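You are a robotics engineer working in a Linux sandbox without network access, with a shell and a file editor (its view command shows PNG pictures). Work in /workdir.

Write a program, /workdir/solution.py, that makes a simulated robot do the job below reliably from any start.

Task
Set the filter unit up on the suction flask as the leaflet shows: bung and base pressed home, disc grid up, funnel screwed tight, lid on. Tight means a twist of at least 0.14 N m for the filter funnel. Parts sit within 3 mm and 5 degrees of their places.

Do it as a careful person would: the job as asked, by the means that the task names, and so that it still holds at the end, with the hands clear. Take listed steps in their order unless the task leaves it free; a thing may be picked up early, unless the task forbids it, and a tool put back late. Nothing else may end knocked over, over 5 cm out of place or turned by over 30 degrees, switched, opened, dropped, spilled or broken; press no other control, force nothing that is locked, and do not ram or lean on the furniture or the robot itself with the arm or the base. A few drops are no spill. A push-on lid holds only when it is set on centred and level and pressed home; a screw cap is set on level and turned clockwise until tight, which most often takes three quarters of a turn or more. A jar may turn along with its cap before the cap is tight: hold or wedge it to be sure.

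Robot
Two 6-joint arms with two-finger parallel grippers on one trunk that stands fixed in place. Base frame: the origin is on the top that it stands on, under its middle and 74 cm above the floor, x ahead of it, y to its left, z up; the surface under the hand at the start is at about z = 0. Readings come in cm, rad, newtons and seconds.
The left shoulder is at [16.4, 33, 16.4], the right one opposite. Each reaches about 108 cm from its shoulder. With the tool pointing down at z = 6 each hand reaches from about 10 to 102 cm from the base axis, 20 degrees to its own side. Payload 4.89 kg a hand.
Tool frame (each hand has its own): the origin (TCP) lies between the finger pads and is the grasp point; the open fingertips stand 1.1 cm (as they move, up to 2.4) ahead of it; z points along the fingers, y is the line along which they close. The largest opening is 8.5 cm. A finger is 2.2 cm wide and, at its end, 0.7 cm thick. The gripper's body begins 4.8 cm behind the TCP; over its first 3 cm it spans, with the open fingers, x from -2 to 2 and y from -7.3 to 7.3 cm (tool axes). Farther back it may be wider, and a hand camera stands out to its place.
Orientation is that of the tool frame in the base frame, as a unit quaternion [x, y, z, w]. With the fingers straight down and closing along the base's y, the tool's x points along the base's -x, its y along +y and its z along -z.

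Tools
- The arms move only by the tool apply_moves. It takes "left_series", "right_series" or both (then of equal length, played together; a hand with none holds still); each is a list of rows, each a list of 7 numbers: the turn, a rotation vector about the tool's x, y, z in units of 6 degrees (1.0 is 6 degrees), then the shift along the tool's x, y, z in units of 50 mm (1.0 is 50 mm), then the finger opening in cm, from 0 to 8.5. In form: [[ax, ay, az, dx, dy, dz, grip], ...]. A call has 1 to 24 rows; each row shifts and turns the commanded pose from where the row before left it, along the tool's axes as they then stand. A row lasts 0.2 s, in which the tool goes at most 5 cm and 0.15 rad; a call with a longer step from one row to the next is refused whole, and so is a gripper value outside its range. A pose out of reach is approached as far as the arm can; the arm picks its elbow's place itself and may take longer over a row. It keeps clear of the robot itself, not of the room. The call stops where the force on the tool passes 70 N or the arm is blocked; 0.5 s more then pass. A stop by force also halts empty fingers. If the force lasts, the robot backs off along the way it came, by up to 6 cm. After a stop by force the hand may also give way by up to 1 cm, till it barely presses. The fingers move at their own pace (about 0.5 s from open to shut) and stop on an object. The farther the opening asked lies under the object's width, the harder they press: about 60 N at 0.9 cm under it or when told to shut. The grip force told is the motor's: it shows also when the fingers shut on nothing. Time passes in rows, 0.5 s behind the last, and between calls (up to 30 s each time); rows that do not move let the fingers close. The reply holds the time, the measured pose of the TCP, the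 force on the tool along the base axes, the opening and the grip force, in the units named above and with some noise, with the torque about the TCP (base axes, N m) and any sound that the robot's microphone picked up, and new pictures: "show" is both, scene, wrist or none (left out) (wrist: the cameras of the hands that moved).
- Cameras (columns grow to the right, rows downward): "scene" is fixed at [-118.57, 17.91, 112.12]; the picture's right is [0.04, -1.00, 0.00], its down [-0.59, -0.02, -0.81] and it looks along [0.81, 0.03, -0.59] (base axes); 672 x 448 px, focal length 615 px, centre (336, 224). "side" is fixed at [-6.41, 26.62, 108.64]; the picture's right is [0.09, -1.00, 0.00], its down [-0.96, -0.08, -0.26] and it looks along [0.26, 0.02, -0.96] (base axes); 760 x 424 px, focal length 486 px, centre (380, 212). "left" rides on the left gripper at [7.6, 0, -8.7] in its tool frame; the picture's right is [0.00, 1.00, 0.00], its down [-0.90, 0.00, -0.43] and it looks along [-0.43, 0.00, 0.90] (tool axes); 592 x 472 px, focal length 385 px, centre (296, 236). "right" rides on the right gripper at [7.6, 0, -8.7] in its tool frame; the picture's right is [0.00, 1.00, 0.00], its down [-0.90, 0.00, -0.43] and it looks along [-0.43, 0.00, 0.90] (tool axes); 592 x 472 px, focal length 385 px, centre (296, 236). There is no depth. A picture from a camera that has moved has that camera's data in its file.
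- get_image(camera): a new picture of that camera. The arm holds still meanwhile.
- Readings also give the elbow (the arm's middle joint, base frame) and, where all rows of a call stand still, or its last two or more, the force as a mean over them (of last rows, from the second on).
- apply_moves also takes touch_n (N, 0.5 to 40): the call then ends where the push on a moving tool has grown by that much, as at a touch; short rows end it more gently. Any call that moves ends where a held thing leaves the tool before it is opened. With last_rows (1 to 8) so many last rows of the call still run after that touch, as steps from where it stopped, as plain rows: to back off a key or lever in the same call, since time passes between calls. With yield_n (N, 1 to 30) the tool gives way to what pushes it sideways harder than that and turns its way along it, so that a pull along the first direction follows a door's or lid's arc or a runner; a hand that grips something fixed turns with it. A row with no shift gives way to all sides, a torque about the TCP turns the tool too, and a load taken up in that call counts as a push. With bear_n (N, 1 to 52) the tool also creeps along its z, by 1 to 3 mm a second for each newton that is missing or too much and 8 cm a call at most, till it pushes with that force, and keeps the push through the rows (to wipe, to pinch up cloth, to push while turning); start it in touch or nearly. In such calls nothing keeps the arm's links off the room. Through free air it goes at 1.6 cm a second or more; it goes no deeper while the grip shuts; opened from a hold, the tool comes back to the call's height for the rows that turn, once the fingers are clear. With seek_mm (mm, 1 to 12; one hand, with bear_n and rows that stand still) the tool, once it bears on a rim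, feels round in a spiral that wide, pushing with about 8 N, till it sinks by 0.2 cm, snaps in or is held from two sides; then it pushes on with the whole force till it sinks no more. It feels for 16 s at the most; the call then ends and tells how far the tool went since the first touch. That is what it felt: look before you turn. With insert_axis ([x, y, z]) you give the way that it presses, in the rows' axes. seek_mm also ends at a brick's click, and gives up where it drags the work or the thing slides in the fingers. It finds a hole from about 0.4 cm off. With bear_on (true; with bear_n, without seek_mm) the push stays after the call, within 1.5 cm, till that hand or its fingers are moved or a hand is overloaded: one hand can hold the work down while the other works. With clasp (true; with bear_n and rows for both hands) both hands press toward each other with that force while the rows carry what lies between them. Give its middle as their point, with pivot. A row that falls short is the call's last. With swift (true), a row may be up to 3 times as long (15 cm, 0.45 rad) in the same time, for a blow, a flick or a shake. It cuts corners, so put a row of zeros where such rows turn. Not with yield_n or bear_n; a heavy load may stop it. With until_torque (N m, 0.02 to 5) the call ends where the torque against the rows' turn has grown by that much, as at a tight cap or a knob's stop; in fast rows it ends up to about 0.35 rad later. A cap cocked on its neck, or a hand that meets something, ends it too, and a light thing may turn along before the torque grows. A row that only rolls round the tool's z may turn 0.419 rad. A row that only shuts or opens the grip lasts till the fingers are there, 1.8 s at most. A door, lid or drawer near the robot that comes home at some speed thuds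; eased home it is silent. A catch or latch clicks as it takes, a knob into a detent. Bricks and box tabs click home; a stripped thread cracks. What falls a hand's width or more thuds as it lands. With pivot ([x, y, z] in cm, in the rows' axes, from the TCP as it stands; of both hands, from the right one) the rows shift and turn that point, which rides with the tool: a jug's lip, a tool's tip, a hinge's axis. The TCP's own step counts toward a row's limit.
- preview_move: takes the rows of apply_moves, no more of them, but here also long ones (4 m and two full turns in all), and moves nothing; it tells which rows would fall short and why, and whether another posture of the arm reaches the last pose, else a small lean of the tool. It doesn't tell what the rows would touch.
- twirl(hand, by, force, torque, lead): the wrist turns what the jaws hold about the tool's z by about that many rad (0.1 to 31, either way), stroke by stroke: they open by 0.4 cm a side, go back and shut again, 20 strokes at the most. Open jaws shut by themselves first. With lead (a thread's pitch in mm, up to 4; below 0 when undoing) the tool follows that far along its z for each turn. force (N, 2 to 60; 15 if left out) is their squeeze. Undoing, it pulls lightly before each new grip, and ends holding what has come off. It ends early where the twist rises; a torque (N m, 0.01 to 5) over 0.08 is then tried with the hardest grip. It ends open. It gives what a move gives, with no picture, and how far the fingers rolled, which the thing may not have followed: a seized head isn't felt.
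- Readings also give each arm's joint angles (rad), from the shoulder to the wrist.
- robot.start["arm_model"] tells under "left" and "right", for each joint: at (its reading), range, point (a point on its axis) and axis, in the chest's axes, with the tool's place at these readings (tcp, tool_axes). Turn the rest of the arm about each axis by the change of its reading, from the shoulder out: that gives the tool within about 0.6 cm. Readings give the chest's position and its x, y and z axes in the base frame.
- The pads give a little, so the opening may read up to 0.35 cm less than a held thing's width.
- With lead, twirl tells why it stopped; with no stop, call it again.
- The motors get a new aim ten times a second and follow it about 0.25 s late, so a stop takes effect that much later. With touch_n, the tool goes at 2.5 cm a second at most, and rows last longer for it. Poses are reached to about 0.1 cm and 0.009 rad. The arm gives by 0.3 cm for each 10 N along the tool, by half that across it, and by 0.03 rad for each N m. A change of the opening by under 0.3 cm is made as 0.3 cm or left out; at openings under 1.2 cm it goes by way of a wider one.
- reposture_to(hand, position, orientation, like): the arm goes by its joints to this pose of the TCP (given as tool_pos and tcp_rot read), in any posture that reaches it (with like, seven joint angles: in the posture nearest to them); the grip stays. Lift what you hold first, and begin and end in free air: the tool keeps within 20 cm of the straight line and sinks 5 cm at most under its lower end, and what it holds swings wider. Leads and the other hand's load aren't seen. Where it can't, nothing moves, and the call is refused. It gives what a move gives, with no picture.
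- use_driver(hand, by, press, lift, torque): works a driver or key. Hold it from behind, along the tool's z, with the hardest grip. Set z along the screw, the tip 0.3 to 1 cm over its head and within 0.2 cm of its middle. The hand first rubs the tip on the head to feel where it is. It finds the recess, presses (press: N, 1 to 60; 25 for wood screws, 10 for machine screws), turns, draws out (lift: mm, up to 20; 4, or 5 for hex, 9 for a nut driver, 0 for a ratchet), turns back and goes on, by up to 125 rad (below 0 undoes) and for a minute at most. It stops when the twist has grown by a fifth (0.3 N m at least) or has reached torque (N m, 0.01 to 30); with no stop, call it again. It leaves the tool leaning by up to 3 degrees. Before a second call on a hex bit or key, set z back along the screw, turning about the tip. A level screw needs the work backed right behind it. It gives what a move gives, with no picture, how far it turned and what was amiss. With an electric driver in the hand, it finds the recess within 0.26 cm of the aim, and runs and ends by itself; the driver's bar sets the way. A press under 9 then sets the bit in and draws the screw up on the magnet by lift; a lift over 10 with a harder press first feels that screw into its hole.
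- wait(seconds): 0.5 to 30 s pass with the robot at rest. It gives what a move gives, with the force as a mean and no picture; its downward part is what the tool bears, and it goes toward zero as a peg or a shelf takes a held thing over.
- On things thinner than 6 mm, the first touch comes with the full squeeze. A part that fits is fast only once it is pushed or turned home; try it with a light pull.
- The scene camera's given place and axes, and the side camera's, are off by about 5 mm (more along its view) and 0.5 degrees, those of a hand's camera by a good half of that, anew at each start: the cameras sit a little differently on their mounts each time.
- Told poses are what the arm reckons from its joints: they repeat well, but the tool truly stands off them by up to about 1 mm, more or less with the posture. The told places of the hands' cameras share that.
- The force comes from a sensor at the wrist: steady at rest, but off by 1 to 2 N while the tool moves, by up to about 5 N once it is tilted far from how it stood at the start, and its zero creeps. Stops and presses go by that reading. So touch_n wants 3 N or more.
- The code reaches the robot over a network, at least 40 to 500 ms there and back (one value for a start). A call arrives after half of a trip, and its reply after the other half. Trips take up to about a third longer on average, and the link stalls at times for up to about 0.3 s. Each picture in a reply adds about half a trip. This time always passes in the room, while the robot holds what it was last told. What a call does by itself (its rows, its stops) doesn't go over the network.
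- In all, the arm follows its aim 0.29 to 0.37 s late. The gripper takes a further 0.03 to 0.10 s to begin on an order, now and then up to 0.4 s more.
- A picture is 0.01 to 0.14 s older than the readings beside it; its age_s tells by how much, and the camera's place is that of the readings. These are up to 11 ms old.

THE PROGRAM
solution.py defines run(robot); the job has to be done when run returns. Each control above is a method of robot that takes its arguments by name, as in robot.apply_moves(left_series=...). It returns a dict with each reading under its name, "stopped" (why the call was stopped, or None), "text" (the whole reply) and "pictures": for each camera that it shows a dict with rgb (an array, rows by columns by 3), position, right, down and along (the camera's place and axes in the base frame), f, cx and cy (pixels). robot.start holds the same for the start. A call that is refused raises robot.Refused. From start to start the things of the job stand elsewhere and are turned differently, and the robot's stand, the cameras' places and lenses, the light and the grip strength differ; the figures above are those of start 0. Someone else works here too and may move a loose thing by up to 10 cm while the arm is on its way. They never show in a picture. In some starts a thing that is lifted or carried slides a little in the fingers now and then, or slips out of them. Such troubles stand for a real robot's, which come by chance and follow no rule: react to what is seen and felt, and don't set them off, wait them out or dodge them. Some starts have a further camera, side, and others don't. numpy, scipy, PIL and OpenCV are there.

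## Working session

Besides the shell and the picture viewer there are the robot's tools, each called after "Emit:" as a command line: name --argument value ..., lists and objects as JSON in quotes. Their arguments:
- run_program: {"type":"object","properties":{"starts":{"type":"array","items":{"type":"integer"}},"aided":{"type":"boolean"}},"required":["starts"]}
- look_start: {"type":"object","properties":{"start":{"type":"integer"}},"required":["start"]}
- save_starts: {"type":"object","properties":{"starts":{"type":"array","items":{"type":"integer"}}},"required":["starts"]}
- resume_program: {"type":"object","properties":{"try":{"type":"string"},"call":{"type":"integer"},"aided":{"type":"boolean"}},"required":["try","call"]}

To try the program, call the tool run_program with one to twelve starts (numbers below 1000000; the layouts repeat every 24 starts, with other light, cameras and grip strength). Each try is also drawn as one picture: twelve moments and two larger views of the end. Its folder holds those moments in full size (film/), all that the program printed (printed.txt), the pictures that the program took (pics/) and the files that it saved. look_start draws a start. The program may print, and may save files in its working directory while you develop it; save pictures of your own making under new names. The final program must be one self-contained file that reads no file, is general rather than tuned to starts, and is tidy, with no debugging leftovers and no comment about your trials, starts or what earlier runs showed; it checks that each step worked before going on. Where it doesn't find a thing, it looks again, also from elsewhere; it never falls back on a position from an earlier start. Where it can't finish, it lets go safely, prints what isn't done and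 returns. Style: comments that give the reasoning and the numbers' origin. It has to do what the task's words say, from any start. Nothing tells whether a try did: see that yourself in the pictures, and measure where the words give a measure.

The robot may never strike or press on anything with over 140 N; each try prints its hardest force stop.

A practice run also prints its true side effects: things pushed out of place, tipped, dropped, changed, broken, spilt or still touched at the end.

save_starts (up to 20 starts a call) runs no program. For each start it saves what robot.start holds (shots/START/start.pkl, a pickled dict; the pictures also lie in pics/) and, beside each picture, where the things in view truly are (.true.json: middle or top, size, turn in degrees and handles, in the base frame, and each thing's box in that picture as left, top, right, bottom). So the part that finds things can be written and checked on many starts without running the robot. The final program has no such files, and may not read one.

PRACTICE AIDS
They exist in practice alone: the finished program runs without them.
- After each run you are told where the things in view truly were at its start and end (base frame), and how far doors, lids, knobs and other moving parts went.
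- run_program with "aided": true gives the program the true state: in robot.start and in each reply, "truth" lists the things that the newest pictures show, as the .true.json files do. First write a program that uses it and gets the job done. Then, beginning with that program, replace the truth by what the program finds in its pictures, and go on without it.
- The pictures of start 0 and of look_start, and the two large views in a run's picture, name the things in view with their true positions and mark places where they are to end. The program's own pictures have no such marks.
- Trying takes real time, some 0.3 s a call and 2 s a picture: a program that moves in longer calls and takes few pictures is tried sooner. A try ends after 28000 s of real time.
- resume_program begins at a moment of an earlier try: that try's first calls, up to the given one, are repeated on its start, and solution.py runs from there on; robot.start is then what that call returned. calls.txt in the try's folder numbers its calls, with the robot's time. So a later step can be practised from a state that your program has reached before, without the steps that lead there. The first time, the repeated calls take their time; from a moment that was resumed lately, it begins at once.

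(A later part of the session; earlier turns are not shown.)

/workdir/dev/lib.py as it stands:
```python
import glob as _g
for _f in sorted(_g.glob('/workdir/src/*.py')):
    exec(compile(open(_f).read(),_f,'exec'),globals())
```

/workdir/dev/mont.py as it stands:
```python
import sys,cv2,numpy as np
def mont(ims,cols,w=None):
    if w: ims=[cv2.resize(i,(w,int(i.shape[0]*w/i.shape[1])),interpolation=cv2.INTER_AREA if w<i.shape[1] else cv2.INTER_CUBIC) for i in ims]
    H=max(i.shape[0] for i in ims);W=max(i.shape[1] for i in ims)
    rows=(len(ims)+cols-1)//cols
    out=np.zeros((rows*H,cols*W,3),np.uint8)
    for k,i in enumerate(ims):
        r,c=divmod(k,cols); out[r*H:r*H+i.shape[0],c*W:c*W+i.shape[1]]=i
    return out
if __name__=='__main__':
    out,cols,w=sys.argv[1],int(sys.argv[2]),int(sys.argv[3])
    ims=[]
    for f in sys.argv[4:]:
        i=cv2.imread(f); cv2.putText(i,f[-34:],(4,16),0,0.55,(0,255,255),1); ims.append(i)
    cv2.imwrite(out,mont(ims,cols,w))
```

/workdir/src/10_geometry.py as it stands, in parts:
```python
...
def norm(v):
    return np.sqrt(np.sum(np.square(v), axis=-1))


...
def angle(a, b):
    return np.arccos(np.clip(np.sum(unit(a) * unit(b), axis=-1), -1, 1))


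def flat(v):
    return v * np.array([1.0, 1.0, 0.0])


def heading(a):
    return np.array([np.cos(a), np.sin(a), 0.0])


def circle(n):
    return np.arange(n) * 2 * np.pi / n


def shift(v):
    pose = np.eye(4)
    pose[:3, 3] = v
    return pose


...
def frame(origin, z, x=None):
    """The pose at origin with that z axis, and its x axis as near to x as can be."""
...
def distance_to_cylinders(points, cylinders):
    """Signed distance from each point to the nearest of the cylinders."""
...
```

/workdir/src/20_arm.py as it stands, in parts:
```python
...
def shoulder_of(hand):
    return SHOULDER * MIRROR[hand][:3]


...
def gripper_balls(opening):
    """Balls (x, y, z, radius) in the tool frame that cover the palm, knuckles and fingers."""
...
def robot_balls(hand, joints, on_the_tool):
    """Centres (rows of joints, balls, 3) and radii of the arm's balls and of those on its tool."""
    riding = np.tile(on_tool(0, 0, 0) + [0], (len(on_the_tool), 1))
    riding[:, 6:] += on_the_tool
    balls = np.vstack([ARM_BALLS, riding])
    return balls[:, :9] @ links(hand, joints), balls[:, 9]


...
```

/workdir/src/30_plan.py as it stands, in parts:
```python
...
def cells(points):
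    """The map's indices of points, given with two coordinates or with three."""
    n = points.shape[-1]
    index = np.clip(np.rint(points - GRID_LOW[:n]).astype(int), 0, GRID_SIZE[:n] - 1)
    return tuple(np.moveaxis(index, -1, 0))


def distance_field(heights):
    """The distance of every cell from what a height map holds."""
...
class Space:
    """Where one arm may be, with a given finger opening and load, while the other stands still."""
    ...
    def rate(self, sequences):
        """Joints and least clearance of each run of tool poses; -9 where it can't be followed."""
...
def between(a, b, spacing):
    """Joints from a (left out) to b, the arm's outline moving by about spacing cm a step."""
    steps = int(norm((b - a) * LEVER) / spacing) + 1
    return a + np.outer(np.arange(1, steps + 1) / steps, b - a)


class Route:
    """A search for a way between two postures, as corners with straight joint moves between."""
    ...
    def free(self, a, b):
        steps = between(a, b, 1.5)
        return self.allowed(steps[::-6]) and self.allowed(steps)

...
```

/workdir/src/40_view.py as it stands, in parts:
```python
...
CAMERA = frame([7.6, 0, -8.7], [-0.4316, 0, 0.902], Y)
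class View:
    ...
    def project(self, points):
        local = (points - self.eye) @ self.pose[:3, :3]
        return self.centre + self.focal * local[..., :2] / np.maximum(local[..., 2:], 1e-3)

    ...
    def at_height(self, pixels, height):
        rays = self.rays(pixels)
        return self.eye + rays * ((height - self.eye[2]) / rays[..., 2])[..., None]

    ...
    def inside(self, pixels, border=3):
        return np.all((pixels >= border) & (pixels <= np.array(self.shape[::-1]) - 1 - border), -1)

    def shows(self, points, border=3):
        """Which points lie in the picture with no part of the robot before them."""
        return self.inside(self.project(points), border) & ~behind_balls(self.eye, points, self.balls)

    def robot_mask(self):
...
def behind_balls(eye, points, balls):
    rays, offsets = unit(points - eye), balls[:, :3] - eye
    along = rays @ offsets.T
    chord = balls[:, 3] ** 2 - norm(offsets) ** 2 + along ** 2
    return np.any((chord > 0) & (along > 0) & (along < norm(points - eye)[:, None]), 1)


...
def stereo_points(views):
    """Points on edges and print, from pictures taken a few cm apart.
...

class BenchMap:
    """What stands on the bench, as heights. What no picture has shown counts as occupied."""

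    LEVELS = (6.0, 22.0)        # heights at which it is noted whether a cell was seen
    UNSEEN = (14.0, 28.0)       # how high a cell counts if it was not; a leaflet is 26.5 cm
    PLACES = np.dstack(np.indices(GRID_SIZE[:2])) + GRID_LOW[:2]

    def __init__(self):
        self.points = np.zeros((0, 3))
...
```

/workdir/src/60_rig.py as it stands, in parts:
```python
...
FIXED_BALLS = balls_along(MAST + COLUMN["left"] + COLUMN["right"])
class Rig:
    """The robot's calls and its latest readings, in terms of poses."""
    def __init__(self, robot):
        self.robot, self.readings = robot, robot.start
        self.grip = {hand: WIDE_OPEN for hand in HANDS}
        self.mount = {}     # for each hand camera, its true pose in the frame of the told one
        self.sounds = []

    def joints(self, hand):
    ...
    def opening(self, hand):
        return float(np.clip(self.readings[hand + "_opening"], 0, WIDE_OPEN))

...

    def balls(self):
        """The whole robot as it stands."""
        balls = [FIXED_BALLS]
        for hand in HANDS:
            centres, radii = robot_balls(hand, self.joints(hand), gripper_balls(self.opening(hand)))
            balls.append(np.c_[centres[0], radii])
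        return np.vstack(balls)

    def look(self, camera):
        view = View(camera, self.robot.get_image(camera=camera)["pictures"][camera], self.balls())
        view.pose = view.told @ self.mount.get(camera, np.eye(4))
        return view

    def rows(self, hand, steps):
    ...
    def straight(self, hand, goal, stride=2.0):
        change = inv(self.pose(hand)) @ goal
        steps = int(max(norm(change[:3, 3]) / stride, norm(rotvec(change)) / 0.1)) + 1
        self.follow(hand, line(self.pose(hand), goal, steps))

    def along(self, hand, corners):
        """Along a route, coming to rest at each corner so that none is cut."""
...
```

View /workdir/v/map.png

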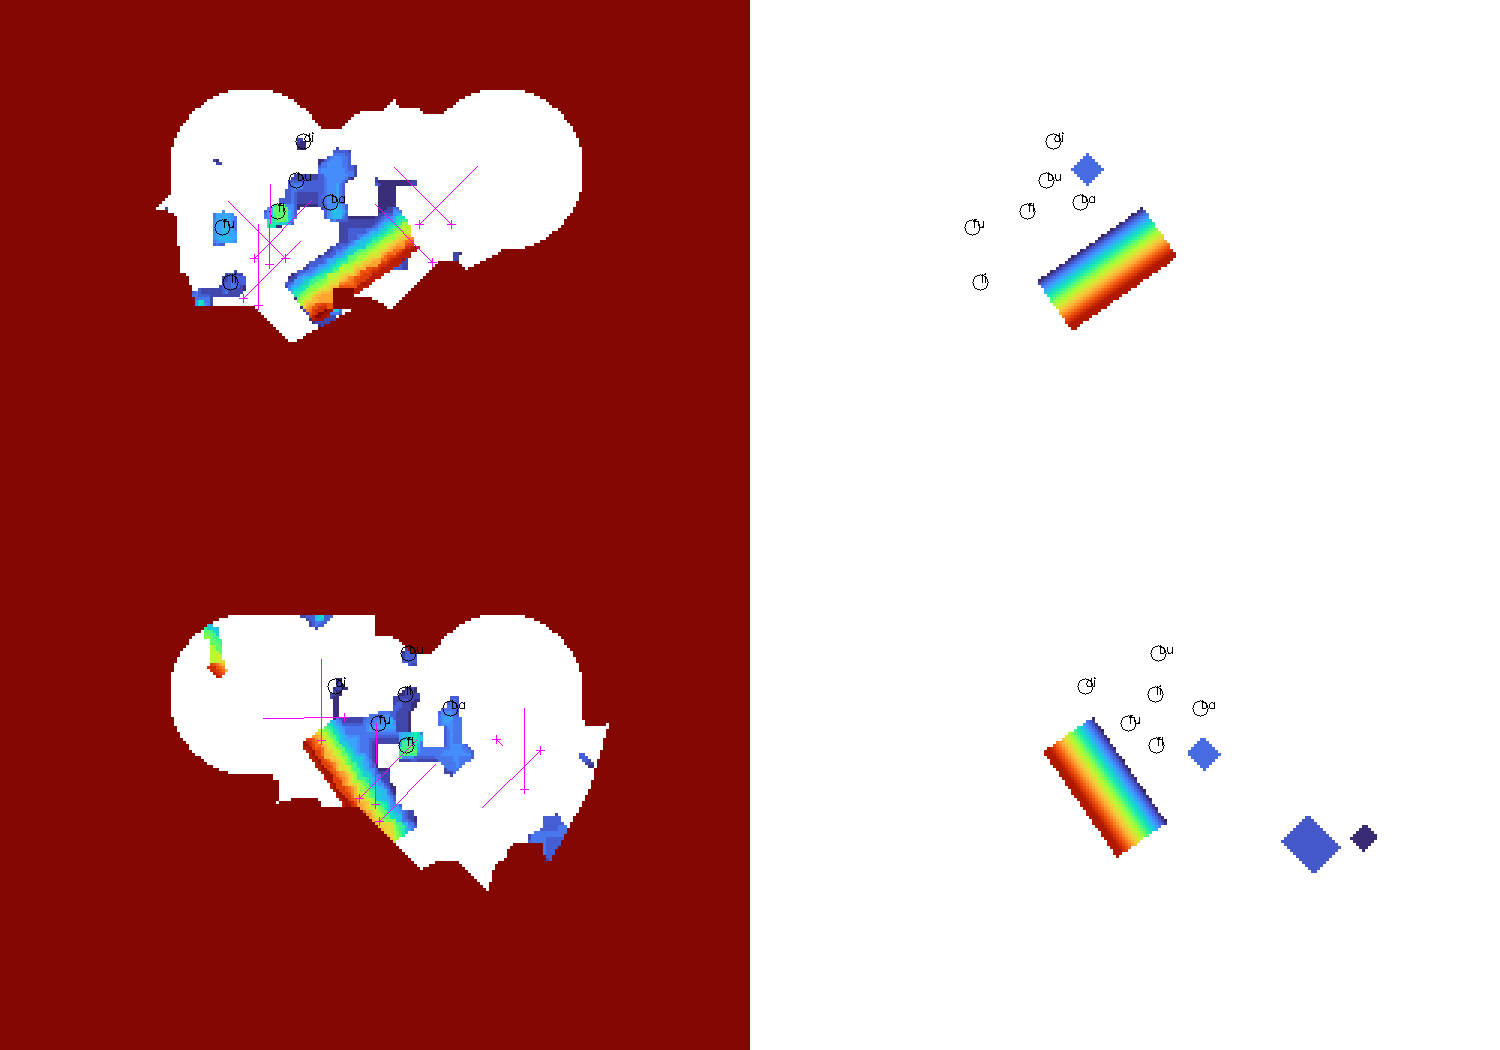

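View /workdir/v/sv.png

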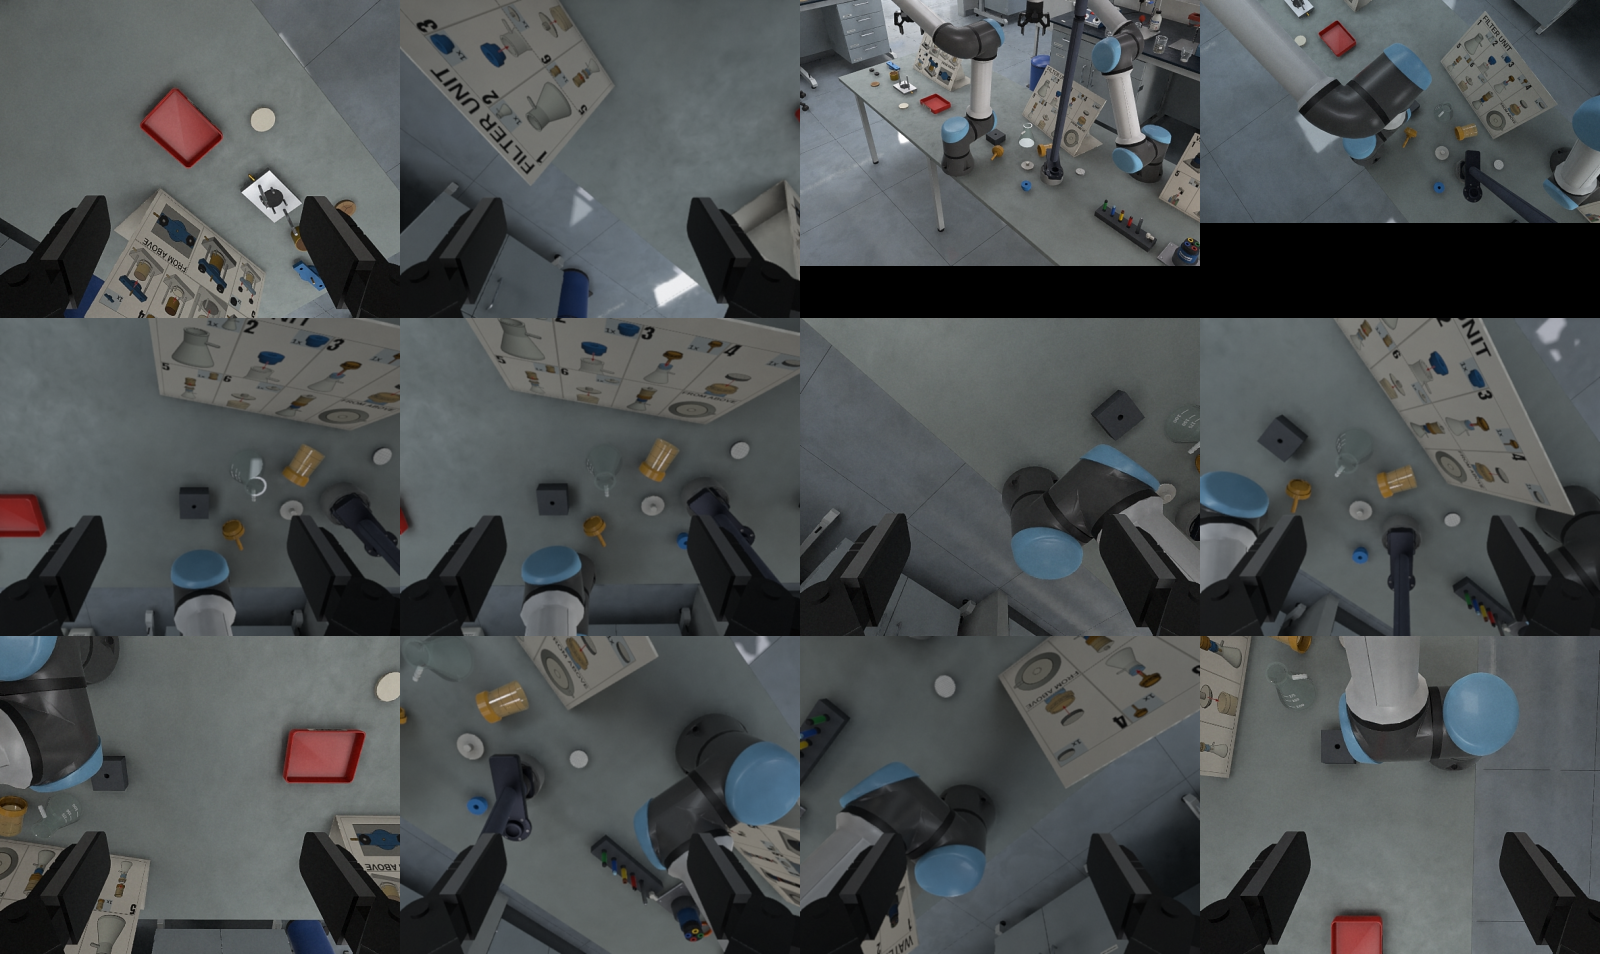

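```bash
cd /workdir && python3 - <<'E'
s=open('src/40_view.py').read()
s=s.replace('''        return self.inside(self.project(points), border) & ~behind_balls(self.eye, points, self.balls)
''','''        shown = self.inside(self.project(points), border)
        shown[shown] = ~behind_balls(self.eye, points[shown], self.balls)
        return shown
''')
i=s.index('class BenchMap')
s=s[:i]+'''PLACES = np.dstack([*np.indices(GRID_SIZE[:2]), np.full(GRID_SIZE[:2], 3)]) + GRID_LOW


def within(radius, point):
    """The map's cells round a point."""
    return norm(PLACES[..., :2] - point[:2]) < radius


def covered(view, places=PLACES):
    """Which places a view shows well inside its picture, and near enough to make things out."""
    return view.shows(places, 30) & (norm(places - view.eye) < 85)


class BenchMap:
    """What stands on the bench, as heights. What no picture has shown counts as occupied."""

    UNSEEN = 28.0       # a standing leaflet, the tallest thing about, is 26.5 cm high

    def __init__(self, balls):
        self.points, self.sights = np.zeros((0, 3)), []
        # Nothing tall stands where the robot itself stands at the start.
        self.under_robot = np.any([within(ball[3] + 4, ball) for ball in balls
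                                   if ball[2] - ball[3] < self.UNSEEN], 0)

    def add(self, views):
        self.points = np.vstack([self.points, stereo_points(views)])
        self.sights.append((views[0].eye, np.all([covered(view) for view in views], 0)))

    def forget(self, cylinders):
        """Takes out the points on things that are kept track of by themselves."""
        self.points = self.points[distance_to_cylinders(self.points, cylinders) > 1.5]

    def measured(self):
        count = np.zeros(GRID_SIZE)
        np.add.at(count, cells(self.points), 1)
        # A real edge gives a run of points; a mismatch stands alone.
        solid = (count > 0) & (27 * ndimage.uniform_filter(count, 3) > 7.5)
        heights = np.max(solid * np.arange(GRID_SIZE[2]), 2).astype(float)
        return ndimage.grey_closing(heights, 5)     # blank faces between their edges

    def heights(self):
        heights = self.measured()
        unseen = (heights == 0) & ~self.under_robot
        for eye, shown in self.sights:
            unseen &= ~shown | screened(PLACES, eye, heights)
        # A narrow strip that the robot hides holds nothing tall, unless that shows beside it.
        beside_tall = ndimage.distance_transform_edt(heights < 13) < 12
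        doubtful = (ndimage.binary_opening(unseen, np.ones((19, 19)))
                    | ndimage.binary_opening(unseen & beside_tall, np.ones((7, 7))))
        return np.where(doubtful, self.UNSEEN, heights)


def screened(points, eye, heights):
    """Which of these points near the bench top have something tall between them and the eye."""
    slope = (eye - points) / (eye[2] - points[..., 2:])
    return np.any([heights[cells((points + slope * (z - points[..., 2:]))[..., :2])] > z
                   for z in (8, 11, 14, 17, 20, 23)], 0)
'''
open('src/40_view.py','w').write(s)

s=open('src/60_rig.py').read()
s=s.replace('''    def balls(self):
        """The whole robot as it stands."""
        balls = [FIXED_BALLS]
        for hand in HANDS:
            centres, radii = robot_balls(hand, self.joints(hand), gripper_balls(self.opening(hand)))
''','''    def balls(self, **postures):
        """The whole robot as it stands, or with an arm in another posture."""
        balls = [FIXED_BALLS]
        for hand in HANDS:
            centres, radii = robot_balls(hand, postures.get(hand, self.joints(hand)),
                                         gripper_balls(self.opening(hand)))
''')
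open('src/60_rig.py','w').write(s)
E
cat > src/70_survey.py <<'E'
# ---------------------------------------------------------------------------
# Looking the bench over.
# ---------------------------------------------------------------------------

LOOKOUT = 72.0      # height of the wrist while surveying: the fingers stay 20 cm above a leaflet


class Survey:
    """Takes the hand cameras to wherever they show the most of what is still to be seen.

    With a map given, each station takes three pictures and adds their heights to it.
    """

    def __init__(self, rig, space_of, bench=None):
        self.rig, self.space_of, self.bench = rig, space_of, bench
        self.views, self.times_seen = [], np.zeros(GRID_SIZE[:2])

    @staticmethod
    def stations(hand, pans):
        """Triples of tool poses, a few cm apart, that need no turn of the first joint between."""
        stations = []
        for pan, reach, bearing, lean in itertools.product(
                pans, (22, 36, 50, 60), circle(8), (0.05, 0.45)):
            out = heading(pan) * MIRROR[hand][:3]
            side = heading(pan + np.pi / 2) * MIRROR[hand][:3]
            gaze = np.sin(lean) * heading(bearing) - np.cos(lean) * Z
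            pose = frame(np.zeros(3), gaze, heading(bearing + np.pi / 2)) @ inv(CAMERA)
            wrist = flat(shoulder_of(hand)) + WRIST_SIDE * side + reach * out + LOOKOUT * Z
            pose[:3, 3] = wrist + TOOL_LINK * pose[:3, 2]
            stations.append([pose, shift(5.5 * out) @ pose, shift(7 * Z - 2 * out) @ pose])
        return np.array(stations)

    def offers(self, space, need, swing):
        """The stations that would show enough, each with its worth."""
        hand, now = space.hand, self.rig.joints(space.hand)
        stations = self.stations(hand, np.arange(-2.25, 2.3, 0.45) if swing else [now[0]])
        joints, room = space.rate(stations)
        need = need[::4, ::4]
        places, weights = PLACES[::4, ::4][need > 0], 16 * need[need > 0]
        trial = copy.copy(self.rig.latest[hand])
        for poses, q in zip(stations[room > 1], joints[room > 1]):
            trial.pose, trial.balls = poses[0] @ CAMERA, self.rig.balls(**{hand: q[0]})
            gain = weights @ covered(trial, places)
            if gain > 100 and not any(norm(view.eye - trial.eye) < 10 and angle(
                    view.pose[:3, 2], trial.pose[:3, 2]) < 0.3 for view in self.views):
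                yield gain / (1 + norm((q[0] - now) * LEVER) / 400), space, q

    def visit_best(self, wanted, swing):
        """One more station; wanted tells how often each cell should be seen. False if none helps."""
        rig, need = self.rig, np.clip(wanted - self.times_seen, 0, 2)
        offers = [offer for hand in HANDS for offer in self.offers(self.space_of(hand), need, swing)]
        for _, space, q in sorted(offers, key=lambda offer: -offer[0]):
            route = Route(space, rig.joints(space.hand), q[0], 2.5)
            if route.free(route.start, route.goal):
                views = []
                for joints in q if self.bench else q[:1]:
                    rig.along(space.hand, [rig.joints(space.hand), joints])
                    views.append(rig.look(space.hand))
                if self.bench:
                    self.bench.add(views)
                self.views.append(views[0])
                self.times_seen += covered(views[0])
                return True
        return False

    def cover(self, wanted, most, swing=True):
        for _ in range(most):
            if not self.visit_best(wanted, swing):
                return
E
python3 - <<'E'
s=open('/workdir/src/60_rig.py').read()
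s=s.replace("        self.sounds = []\n","        self.latest, self.sounds = {}, []\n")
s=s.replace("np.eye(4))\n        return view","np.eye(4))\n        self.latest[camera] = view\n        return view")
open('/workdir/src/60_rig.py','w').write(s)
E
cat > solution.py <<'E'
import sys; sys.path.insert(0,'/workdir/dev')
from exp import *
def run(robot):
    t0=time.time()
    rig=Rig(robot); allv=[]
    look=rig.look
    def look2(c): v=look(c); allv.append(v); return v
    rig.look=look2
    for h in HANDS:
        P=rig.pose(h); P[2,3]=LOOKOUT-TOOL_LINK; rig.straight(h,P,4); rig.look(h)
    bench=BenchMap(rig.balls())
    v=rig.look('scene'); rig.look('side'); focus=v.at_height(v.centre,8.)
    wanted=within(40,focus)*1.+within(60,focus)
    for h in HANDS: wanted=np.maximum(wanted,within(32,shoulder_of(h)))
    sv=Survey(rig,lambda h:Space(h,rig.joints(OTHER[h]),[],distance_field(bench.heights()),8.5),bench)
    sv.cover(wanted,9,False); n=len(sv.views); j0={h:rig.joints(h) for h in HANDS}
    sv.cover(wanted,5)
    pickle.dump(dict(views=allv,bench=bench,joints={h:rig.joints(h) for h in HANDS},j0=j0,focus=focus,n=n,seen=sv.times_seen,op={h:rig.readings[h+'_opening'] for h in HANDS}),open('survey.pkl','wb'))
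    print(n,''.join(v.name[0] for v in sv.views),round(time.time()-t0),round(time.process_time()))
E
```

```text
(no output)
```

Emit:
run_program --starts '[0,2]'

```text
start 0: the program ran to its end; ended at 146 s after 94 calls; force stops 0; side effects: none; picture: runs/017_start0/film.png
truly, at the start (base frame, cm): suction flask middle [23.6, 10.6, 5.5], turned 142.0 degrees; filter disc middle [3.7, -13.1, 0.5], turned 114.0 degrees; funnel lid middle [6.6, 10.3, 1.3], turned -42.0 degrees; silicone bung middle [-7.3, 11.2, 1.4], turned -85.0 degrees; filter base middle [11.2, 25.2, 2.8], turned 159.0 degrees; filter funnel middle [16.0, 1.0, 2.8], turned -71.0 degrees; filter leaflet middle [36.9, -7.1, 13.3], turned -145.0 degrees; scrap tray middle [55.9, 61.5, 1.4], turned -135.0 degrees; new plate middle [53.7, 79.2, 0.5], turned -135.0 degrees; stem holder middle [25.8, 25.8, 1.8], turned -135.0 degrees
truly, at the end (base frame, cm): suction flask middle [23.6, 10.6, 5.5], turned 142.0 degrees; filter disc middle [3.7, -13.1, 0.5], turned 114.0 degrees; funnel lid middle [6.6, 10.3, 1.3], turned -42.0 degrees; silicone bung middle [-7.3, 11.2, 1.4], turned -85.0 degrees; filter base middle [11.2, 25.2, 2.8], turned 159.0 degrees; filter funnel middle [16.0, 1.0, 2.8], turned -71.0 degrees
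9 rrlrlrrlllrlrl 134 29

start 2: the program ran to its end; ended at 153 s after 83 calls; force stops 0; side effects: none; picture: runs/017_start2/film.png
truly, at the start (base frame, cm): suction flask middle [24.7, -33.2, 5.5], turned 147.0 degrees; filter disc middle [42.6, -35.7, 0.5], turned 37.0 degrees; funnel lid middle [53.1, -32.6, 1.3], turned 41.0 degrees; silicone bung middle [20.3, -20.6, 1.4], turned -45.0 degrees; filter base middle [34.1, -15.5, 2.8], turned 6.0 degrees; filter funnel middle [35.5, -58.4, 2.8], turned -15.0 degrees; filter leaflet middle [52.8, -4.3, 13.3], turned -53.0 degrees; green oxygen sensor middle [57.7, -59.1, 4.3], turned -45.0 degrees; blue acidity sensor middle [60.3, -61.6, 4.3], turned -45.0 degrees; yellow turbidity sensor middle [62.8, -64.2, 4.3], turned -45.0 degrees; red conductivity sensor middle [65.4, -66.7, 4.3], turned -45.0 degrees; sensor holder middle [64.4, -65.7, 2.5], turned -45.0 degrees; wiper shaft middle [67.9, -69.3, 5.5], turned -45.0 degrees
truly, at the end (base frame, cm): suction flask middle [24.7, -33.2, 5.5], turned 147.0 degrees; filter disc middle [42.6, -35.7, 0.5], turned 37.0 degrees; funnel lid middle [53.1, -32.6, 1.3], turned 41.0 degrees; silicone bung middle [20.3, -20.6, 1.4], turned -45.0 degrees; filter base middle [34.1, -15.5, 2.8], turned 6.0 degrees; filter funnel middle [35.5, -58.4, 2.8], turned -15.0 degrees
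7 lrlrllrrlrrr 128 23
```

```bash
cd /workdir && python3 dev/t_map.py 017_start0 017_start2
```

```text
(no output)
```

View /workdir/v/map.png

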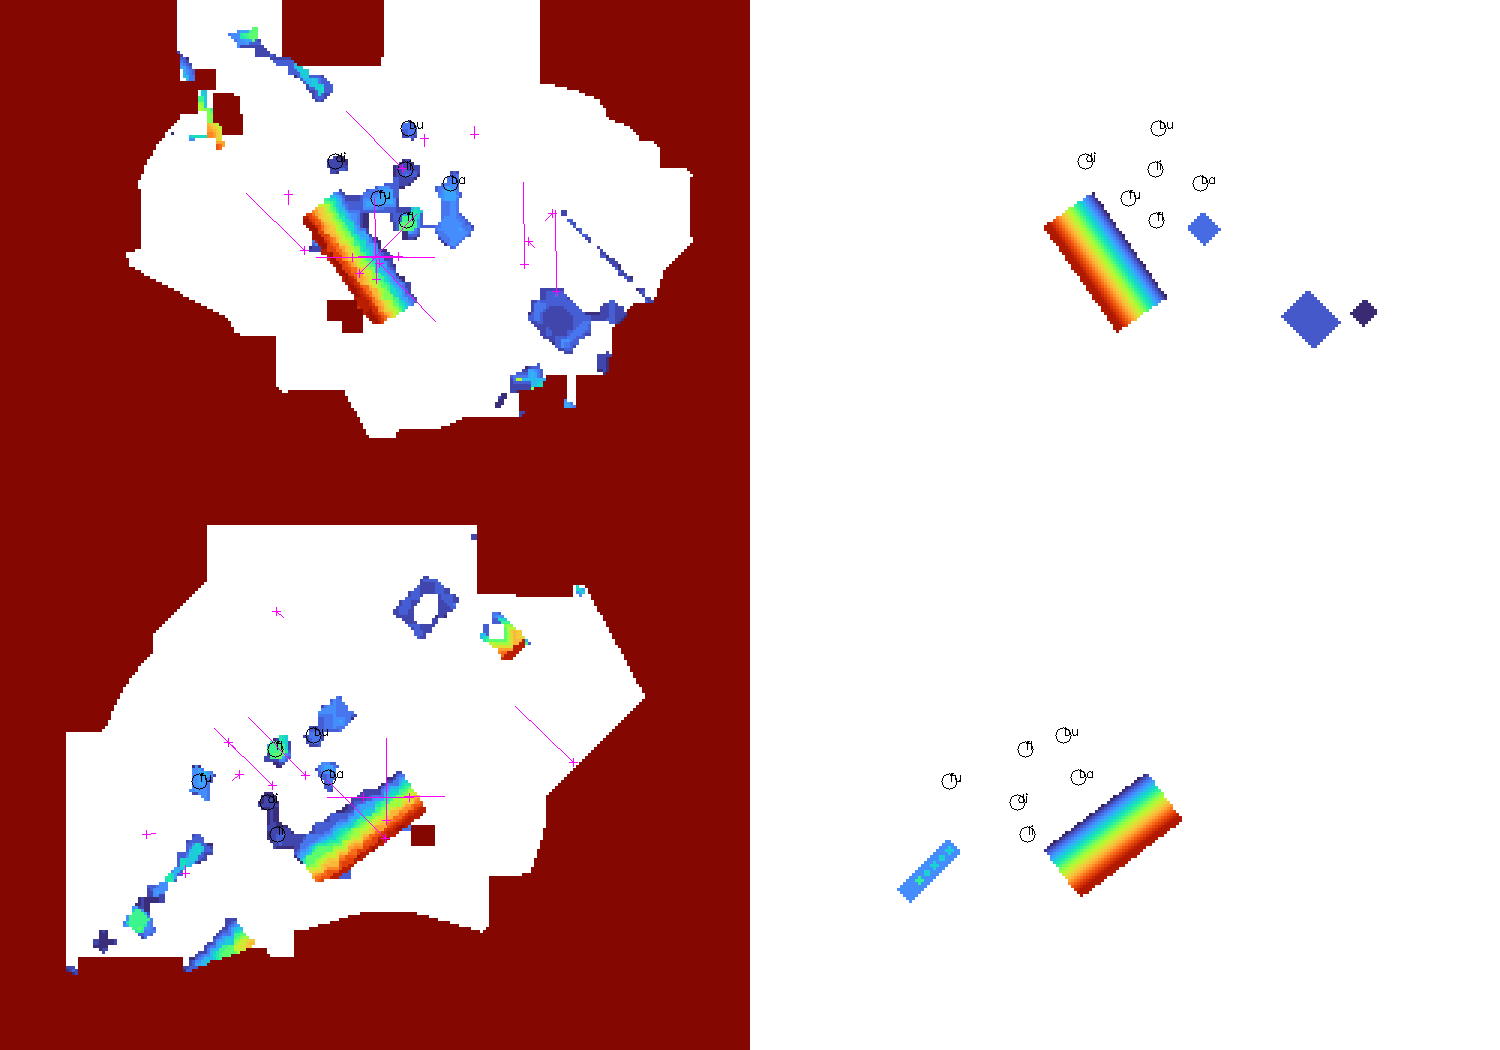

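```bash
cd /workdir && python3 - <<'E'
s=open('src/40_view.py').read()
a=s.index("        # A narrow strip that the robot hides"); b=s.index("        return np.where(doubtful")
s=s[:a]+'''        # A narrow strip that the robot hides holds nothing tall, unless that shows beside it.
        wide, patches = (ndimage.grey_opening(unseen, size) for size in (19, 5))
        beside_tall = ndimage.distance_transform_edt(heights < 14) < 5
        doubtful = wide | ndimage.binary_dilation(patches & beside_tall, iterations=35, mask=patches)
'''+s[b:]
s=s.replace("within(ball[3] + 4, ball)","within(ball[3] + 3, ball)")
open('src/40_view.py','w').write(s)
E
python3 dev/t_map.py 017_start0 017_start2
```

```text
(no output)
```

Emit:
run_program --starts '[1,3,4,5,6,7,8,9,10,11,12]' --aided true

```text
start 1: the program ran to its end; ended at 148 s after 84 calls; force stops 0; side effects: none; picture: runs/018_start1/film.png
truly, at the start (base frame, cm): suction flask middle [26.1, 20.6, 5.5], turned -11.0 degrees; filter disc middle [36.3, 42.4, 0.5], turned 43.0 degrees; funnel lid middle [13.6, 10.9, 1.3], turned -54.0 degrees; silicone bung middle [22.3, 1.2, 1.4], turned 24.0 degrees; filter base middle [11.5, 20.7, 2.8], turned -24.0 degrees; filter funnel middle [36.6, 24.6, 2.8], turned 80.0 degrees; green oxygen sensor middle [24.0, -12.6, 4.3], turned -90.0 degrees; filter leaflet middle [58.9, 25.9, 13.3], turned -98.0 degrees; stem holder middle [25.0, 51.5, 1.8], turned -90.0 degrees; sensor holder middle [24.0, -22.0, 2.5], turned -90.0 degrees
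truly, at the end (base frame, cm): suction flask middle [26.1, 20.6, 5.5], turned -11.0 degrees; filter disc middle [36.3, 42.4, 0.5], turned 43.0 degrees; funnel lid middle [13.6, 10.9, 1.3], turned -54.0 degrees; silicone bung middle [22.3, 1.2, 1.4], turned 24.0 degrees; filter base middle [11.5, 20.7, 2.8], turned -24.0 degrees; filter funnel middle [36.6, 24.6, 2.8], turned 80.0 degrees
9 rlrllrrlllll 140 24

start 3: the program ran to its end; ended at 5 s after 6 calls; force stops 0; side effects: none; picture: runs/018_start3/film.png
truly, at the start (base frame, cm): suction flask middle [69.9, -38.0, 5.5], turned -39.0 degrees; filter disc middle [39.2, -41.0, 0.5], turned 97.0 degrees; funnel lid middle [15.1, -24.3, 1.3], turned 51.0 degrees; silicone bung middle [45.7, -35.4, 1.4], turned -127.0 degrees; filter base middle [54.9, -24.1, 2.8], turned 128.0 degrees; filter funnel middle [32.3, -29.3, 2.8], turned -99.0 degrees; filter leaflet middle [32.8, -63.1, 13.3], turned 133.0 degrees; stem holder middle [61.2, -47.0, 1.8], turned 135.0 degrees; green oxygen sensor middle [16.5, -1.0, 4.3], turned 135.0 degrees; blue acidity sensor middle [14.0, 1.6, 4.3], turned 135.0 degrees; yellow turbidity sensor middle [11.5, 4.1, 4.3], turned 135.0 degrees; red conductivity sensor middle [8.9, 6.6, 4.3], turned 135.0 degrees; sensor holder middle [9.9, 5.7, 2.5], turned 135.0 degrees; wiper shaft middle [6.4, 9.2, 5.5], turned 135.0 degrees
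truly, at the end (base frame, cm): suction flask middle [69.9, -38.0, 5.5], turned -39.0 degrees; filter disc middle [39.2, -41.0, 0.5], turned 97.0 degrees; funnel lid middle [15.1, -24.3, 1.3], turned 51.0 degrees; silicone bung middle [45.7, -35.4, 1.4], turned -127.0 degrees; filter base middle [54.9, -24.1, 2.8], turned 128.0 degrees; filter funnel middle [32.3, -29.3, 2.8], turned -99.0 degrees; filter leaflet middle [32.8, -63.1, 13.3], turned 133.0 degrees
0  6 2

start 4: the program ran to its end; ended at 141 s after 94 calls; force stops 0; side effects: none; picture: runs/018_start4/film.png
truly, at the start (base frame, cm): suction flask middle [69.6, 62.3, 5.5], turned -127.0 degrees; filter disc middle [52.0, 51.8, 0.5], turned 40.0 degrees; funnel lid middle [65.7, 28.3, 1.3], turned -75.0 degrees; silicone bung middle [63.7, 44.4, 1.4], turned -69.0 degrees; filter base middle [55.4, 17.6, 2.8], turned -116.0 degrees; filter funnel middle [37.8, 38.8, 2.8], turned -20.0 degrees; filter leaflet middle [38.3, 69.3, 13.3], turned 41.0 degrees
truly, at the end (base frame, cm): suction flask middle [69.6, 62.3, 5.5], turned -127.0 degrees; filter disc middle [52.0, 51.8, 0.5], turned 40.0 degrees; funnel lid middle [65.7, 28.3, 1.3], turned -75.0 degrees; silicone bung middle [63.7, 44.4, 1.4], turned -69.0 degrees; filter base middle [55.4, 17.6, 2.8], turned -116.0 degrees; filter funnel middle [37.8, 38.8, 2.8], turned -20.0 degrees
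9 lllrrrrllrlrll 143 27

start 5: the program ran to its end; ended at 161 s after 81 calls; force stops 0; side effects: none; picture: runs/018_start5/film.png
truly, at the start (base frame, cm): suction flask middle [51.9, -53.0, 5.5], turned -25.0 degrees; filter disc middle [66.7, -26.6, 0.5], turned 110.0 degrees; funnel lid middle [26.0, -25.4, 1.3], turned -165.0 degrees; silicone bung middle [41.1, -21.3, 1.4], turned -152.0 degrees; filter base middle [58.1, -39.1, 2.8], turned 55.0 degrees; filter funnel middle [32.4, -34.6, 2.8], turned 44.0 degrees; filter leaflet middle [32.7, -60.5, 13.3], turned 132.0 degrees; green oxygen sensor middle [23.6, -8.1, 4.3], turned 135.0 degrees; stem holder middle [68.2, -54.1, 1.8], turned 135.0 degrees
truly, at the end (base frame, cm): suction flask middle [51.9, -53.0, 5.5], turned -25.0 degrees; filter disc middle [66.7, -26.6, 0.5], turned 110.0 degrees; funnel lid middle [26.0, -25.4, 1.3], turned -165.0 degrees; silicone bung middle [41.1, -21.3, 1.4], turned -152.0 degrees; filter base middle [58.1, -39.1, 2.8], turned 55.0 degrees; filter funnel middle [32.4, -34.6, 2.8], turned 44.0 degrees
9 rrlrllllrrrr 146 24

start 6: the program ran to its end; ended at 149 s after 96 calls; force stops 0; side effects: none; picture: runs/018_start6/film.png
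truly, at the start (base frame, cm): suction flask middle [50.8, -24.7, 5.5], turned -121.0 degrees; filter disc middle [58.3, -46.6, 0.5], turned 161.0 degrees; funnel lid middle [42.7, -37.9, 1.3], turned 84.0 degrees; silicone bung middle [38.6, -18.6, 1.4], turned 143.0 degrees; filter base middle [60.3, -33.1, 2.8], turned -140.0 degrees; filter funnel middle [47.0, -12.5, 2.8], turned -32.0 degrees; filter leaflet middle [38.3, -70.0, 13.3], turned 129.0 degrees; stem holder middle [68.2, -54.1, 1.8], turned 135.0 degrees; green oxygen sensor middle [23.6, -8.1, 4.3], turned 135.0 degrees
truly, at the end (base frame, cm): suction flask middle [50.8, -24.7, 5.5], turned -121.0 degrees; filter disc middle [58.3, -46.6, 0.5], turned 161.0 degrees; funnel lid middle [42.7, -37.9, 1.3], turned 84.0 degrees; silicone bung middle [38.6, -18.6, 1.4], turned 143.0 degrees; filter base middle [60.3, -33.1, 2.8], turned -140.0 degrees; filter funnel middle [47.0, -12.5, 2.8], turned -32.0 degrees
9 rlrllrrrlrlllr 154 28

start 7: the program ran to its end; ended at 177 s after 99 calls; force stops 0; side effects: none; picture: runs/018_start7/film.png
truly, at the start (base frame, cm): suction flask middle [37.5, -35.9, 5.5], turned 121.0 degrees; filter disc middle [71.3, -41.8, 0.5], turned 89.0 degrees; funnel lid middle [51.9, -15.2, 1.3], turned 151.0 degrees; silicone bung middle [57.7, -23.2, 1.4], turned -166.0 degrees; filter base middle [55.9, -52.0, 2.8], turned -108.0 degrees; filter funnel middle [41.8, -49.4, 2.8], turned 24.0 degrees; filter leaflet middle [30.6, -69.0, 13.3], turned 133.0 degrees; stem holder middle [68.2, -54.1, 1.8], turned 135.0 degrees; green oxygen sensor middle [23.6, -8.1, 4.3], turned 135.0 degrees; blue acidity sensor middle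 [21.1, -5.5, 4.3], turned 135.0 degrees; yellow turbidity sensor middle [18.5, -3.0, 4.3], turned 135.0 degrees; red conductivity sensor middle [16.0, -0.4, 4.3], turned 135.0 degrees; sensor holder middle [17.0, -1.4, 2.5], turned 135.0 degrees; wiper shaft middle [13.4, 2.1, 5.5], turned 135.0 degrees
truly, at the end (base frame, cm): suction flask middle [37.5, -35.9, 5.5], turned 121.0 degrees; filter disc middle [71.3, -41.8, 0.5], turned 89.0 degrees; funnel lid middle [51.9, -15.2, 1.3], turned 151.0 degrees; silicone bung middle [57.7, -23.2, 1.4], turned -166.0 degrees; filter base middle [55.9, -52.0, 2.8], turned -108.0 degrees; filter funnel middle [41.8, -49.4, 2.8], turned 24.0 degrees
9 lrrrllrrlrrlll 163 27

start 8: the program ran to its end; ended at 5 s after 6 calls; force stops 0; side effects: none; picture: runs/018_start8/film.png
truly, at the start (base frame, cm): suction flask middle [20.6, -32.4, 5.5], turned -45.0 degrees; filter disc middle [-2.9, -23.8, 0.5], turned -111.0 degrees; funnel lid middle [44.2, -48.1, 1.3], turned -85.0 degrees; silicone bung middle [10.2, -26.3, 1.4], turned 23.0 degrees; filter base middle [17.4, -14.7, 2.8], turned -144.0 degrees; filter funnel middle [25.7, -50.7, 2.8], turned -175.0 degrees; filter leaflet middle [39.2, -6.4, 13.3], turned -55.0 degrees; stem holder middle [6.0, -13.1, 1.8], turned -45.0 degrees
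truly, at the end (base frame, cm): suction flask middle [20.6, -32.4, 5.5], turned -45.0 degrees; filter disc middle [-2.9, -23.8, 0.5], turned -111.0 degrees; funnel lid middle [44.2, -48.1, 1.3], turned -85.0 degrees; silicone bung middle [10.2, -26.3, 1.4], turned 23.0 degrees; filter base middle [17.4, -14.7, 2.8], turned -144.0 degrees; filter funnel middle [25.7, -50.7, 2.8], turned -175.0 degrees
0  7 2

start 9: the program crashed; ended at 143 s after 73 calls; force stops 0; side effects: none; picture: runs/018_start9/film.png
truly, at the start (base frame, cm): suction flask middle [38.8, -27.0, 5.5], turned -143.0 degrees; filter disc middle [24.4, -21.8, 0.5], turned 85.0 degrees; funnel lid middle [20.5, -38.6, 1.3], turned -18.0 degrees; silicone bung middle [39.4, -42.6, 1.4], turned 98.0 degrees; filter base middle [25.9, -4.8, 2.8], turned 110.0 degrees; filter funnel middle [29.6, -58.5, 2.8], turned -108.0 degrees; filter leaflet middle [51.2, -4.1, 13.3], turned -52.0 degrees; green oxygen sensor middle [61.2, -62.6, 4.3], turned -45.0 degrees
truly, at the end (base frame, cm): suction flask middle [38.8, -27.0, 5.5], turned -143.0 degrees; filter disc middle [24.4, -21.8, 0.5], turned 85.0 degrees; funnel lid middle [20.5, -38.6, 1.3], turned -18.0 degrees; silicone bung middle [39.4, -42.6, 1.4], turned 98.0 degrees; filter base middle [25.9, -4.8, 2.8], turned 110.0 degrees; filter funnel middle [29.6, -58.5, 2.8], turned -108.0 degrees
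Traceback (most recent call last):
  File "solution.py", line 17, in run
    sv.cover(wanted,5)
    ~~~~~~~~^^^^^^^^^^
  File "/workdir/src/70_survey.py", line 68, in cover
    if not self.visit_best(wanted, swing):
           ~~~~~~~~~~~~~~~^^^^^^^^^^^^^^^
  File "/workdir/src/70_survey.py", line 57, in visit_best
    rig.along(space.hand, [rig.joints(space.hand), joints])
    ~~~~~~~~~^^^^^^^^^^^^^^^^^^^^^^^^^^^^^^^^^^^^^^^^^^^^^^
  File "/workdir/src/60_rig.py", line 87, in along
    self.follow(hand, poses[1:] + [fine[-1]])
    ~~~~~~~~~~~^^^^^^^^^^^^^^^^^^^^^^^^^^^^^^
  File "/workdir/src/60_rig.py", line 68, in follow
    raise Setback(stopped)
lib.Setback: stopped in row 3 (left hand): the arm was blocked (upper arm on something outside); the commanded pose is now the measured one

start 10: the program ran to its end; ended at 175 s after 89 calls; force stops 0; side effects: none; picture: runs/018_start10/film.png
truly, at the start (base frame, cm): suction flask middle [33.8, -25.5, 5.5], turned 101.0 degrees; filter disc middle [18.9, -46.8, 0.5], turned -43.0 degrees; funnel lid middle [39.4, -56.1, 1.3], turned -169.0 degrees; silicone bung middle [12.3, -30.8, 1.4], turned -78.0 degrees; filter base middle [22.0, -13.0, 2.8], turned -52.0 degrees; filter funnel middle [25.7, -34.9, 2.8], turned 15.0 degrees; filter leaflet middle [46.7, -7.5, 13.3], turned -36.0 degrees
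truly, at the end (base frame, cm): suction flask middle [33.8, -25.5, 5.5], turned 101.0 degrees; filter disc middle [18.9, -46.8, 0.5], turned -43.0 degrees; funnel lid middle [39.4, -56.1, 1.3], turned -169.0 degrees; silicone bung middle [12.3, -30.8, 1.4], turned -78.0 degrees; filter base middle [22.0, -13.0, 2.8], turned -52.0 degrees; filter funnel middle [25.7, -34.9, 2.8], turned 15.0 degrees
9 lrrlrrlrrrrrr 158 26

start 11: the program ran to its end; ended at 122 s after 74 calls; force stops 0; side effects: none; picture: runs/018_start11/film.png
truly, at the start (base frame, cm): suction flask middle [49.8, -54.0, 5.5], turned -105.0 degrees; filter disc middle [41.3, -24.4, 0.5], turned -22.0 degrees; funnel lid middle [34.6, -32.5, 1.3], turned 74.0 degrees; silicone bung middle [28.6, -14.7, 1.4], turned 3.0 degrees; filter base middle [72.7, -42.7, 4.7], turned 169.0 degrees; filter funnel middle [50.3, -32.8, 2.8], turned 175.0 degrees; filter leaflet middle [30.6, -64.5, 13.3], turned 127.0 degrees; green oxygen sensor middle [23.6, -8.1, 4.3], turned 135.0 degrees
truly, at the end (base frame, cm): suction flask middle [49.8, -54.0, 5.5], turned -105.0 degrees; filter disc middle [41.3, -24.4, 0.5], turned -22.0 degrees; funnel lid middle [34.6, -32.5, 1.3], turned 74.0 degrees; silicone bung middle [28.6, -14.7, 1.4], turned 3.0 degrees; filter base middle [72.7, -42.7, 4.7], turned 169.0 degrees; filter funnel middle [50.3, -32.8, 2.8], turned 175.0 degrees
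9 rrlrllrrrrr 121 23

start 12: the program ran to its end; ended at 13 s after 12 calls; force stops 0; side effects: none; picture: runs/018_start12/film.png
truly, at the start (base frame, cm): suction flask middle [30.4, -20.1, 5.5], turned -45.0 degrees; filter disc middle [25.3, -12.5, 0.5], turned 162.0 degrees; funnel lid middle [28.6, -35.9, 1.3], turned -135.0 degrees; silicone bung middle [33.6, -57.5, 1.4], turned 0.0 degrees; filter base middle [14.7, -16.8, 2.8], turned 51.0 degrees; filter funnel middle [17.5, -28.7, 2.8], turned -24.0 degrees; filter leaflet middle [53.9, -12.6, 13.3], turned -28.0 degrees; green oxygen sensor middle [54.2, -55.6, 4.3], turned -45.0 degrees; blue acidity sensor middle [56.7, -58.1, 4.3], turned -45.0 degrees; yellow turbidity sensor middle [59.3, -60.7, 4.3], turned -45.0 degrees
truly, at the end (base frame, cm): suction flask middle [30.4, -20.1, 5.5], turned -45.0 degrees; filter disc middle [25.3, -12.5, 0.5], turned 162.0 degrees; funnel lid middle [28.6, -35.9, 1.3], turned -135.0 degrees; silicone bung middle [33.6, -57.5, 1.4], turned 0.0 degrees; filter base middle [14.7, -16.8, 2.8], turned 51.0 degrees; filter funnel middle [17.5, -28.7, 2.8], turned -24.0 degrees; filter leaflet middle [53.9, -12.6, 13.3], turned -28.0 degrees
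1 r 15 4
```

```bash
cd /workdir && ls runs/018_start9 runs/018_start9/film; tail -4 runs/018_start9/calls.txt | cut -c1-300; ls runs/018_start9/pics | grep png | tr '\n' ' '
```

```text
runs/018_start9:
calls.txt
film
film.png
pics
printed.txt
solution.py

runs/018_start9/film:
00_0s.png
01_6s.png
02_22s.png
03_31s.png
04_41s.png
05_58s.png
06_78s.png
07_92s.png
08_110s.png
09_116s.png
10_134s.png
11_143s.png
70 136.8 s get_image
71 138.8 s apply_moves
72 139.2 s get_image
73 143.2 s apply_moves
000_left.png 000_right.png 000_scene.png 000_side.png 002_left.png 004_right.png 006_scene.png 007_side.png 009_right.png 012_right.png 014_right.png 017_left.png 019_left.png 021_left.png 024_left.png 026_left.png 028_left.png 031_right.png 034_right.png 036_right.png 040_left.png 042_left.png 045_left.png 048_right.png 050_right.png 052_right.png 056_left.png 058_left.png 061_left.png 065_right.png 068_right.png 070_right.png 074_left.png 077_left.png 079_left.png 085_left.png 087_left.png 089_left.png 
```

View /workdir/runs/018_start9/film.png

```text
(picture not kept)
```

```bash
cd /workdir && python3 - <<'E'
s=open('src/40_view.py').read()
a=s.index("        for eye, shown in self.sights:"); b=s.index("        return np.where(doubtful")
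s=s[:a]+'''        screens = ndimage.grey_dilation(heights, 3)
        for eye, shown in self.sights:
            unseen &= ~shown | screened(PLACES, eye, screens)
        # A strip narrower than a flask holds nothing tall, unless that shows beside it.
        wide, patches = (ndimage.grey_opening(unseen, size) for size in (9, 5))
        beside_tall = ndimage.distance_transform_edt(heights < 14) < 5
        doubtful = wide | ndimage.binary_dilation(patches & beside_tall, iterations=35, mask=patches)
'''+s[b:]
open('src/40_view.py','w').write(s)
s=open('src/70_survey.py').read()
s=s.replace("(22, 36, 50, 60)","(14, 25, 37, 49, 60)")
s=s.replace('''        stations = self.stations(hand, np.arange(-2.25, 2.3, 0.45) if swing else [now[0]])
''','''        pans = [now[0]]
        if toward is not None:
            offset = toward * MIRROR[hand][:3] - SHOULDER
            facing = np.arctan2(offset[1], offset[0]) - 0.3
            pans += list(np.arange(min(now[0], facing - 0.9), max(now[0], facing + 1.0), 0.45))
        stations = self.stations(hand, pans)
''')
s=s.replace("need, swing)","need, toward)").replace("wanted, swing)","wanted, toward)").replace("most, swing=True)","most, toward=None)")
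s=s.replace("room > 1]","room > 0.3]")
open('src/70_survey.py','w').write(s)
E
cat > solution.py <<'E'
import sys; sys.path.insert(0,'/workdir/dev')
from exp import *
def run(robot):
    t0=time.time()
    rig=Rig(robot); allv=[]
    look=rig.look
    def look2(c): v=look(c); allv.append(v); return v
    rig.look=look2
    for h in HANDS:
        P=rig.pose(h); P[2,3]=LOOKOUT-TOOL_LINK; rig.straight(h,P,4); rig.look(h)
    bench=BenchMap(rig.balls())
    v=rig.look('scene'); rig.look('side'); focus=v.at_height(v.centre,8.)
    wanted=within(40,focus)*1.+within(60,focus)
    for h in HANDS: wanted=np.maximum(wanted,within(30,shoulder_of(h)))
    hf=[bench.measured]
    sv=Survey(rig,lambda h:Space(h,rig.joints(OTHER[h]),[],distance_field(hf[0]()),8.5),bench)
    sv.cover(wanted,10); n=len(sv.views); j0={h:rig.joints(h) for h in HANDS}; hf[0]=bench.heights
    try: sv.cover(wanted,5,focus)
    except Setback as e: print('SETBACK',e)
    pickle.dump(dict(views=allv,bench=bench,joints={h:rig.joints(h) for h in HANDS},j0=j0,focus=focus,n=n,seen=sv.times_seen,op={h:rig.readings[h+'_opening'] for h in HANDS}),open('survey.pkl','wb'))
    print(n,''.join(v.name[0] for v in sv.views),round(time.time()-t0),round(time.process_time()))
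E
cp solution.py dev/s_survey.py
```

```text
(no output)
```

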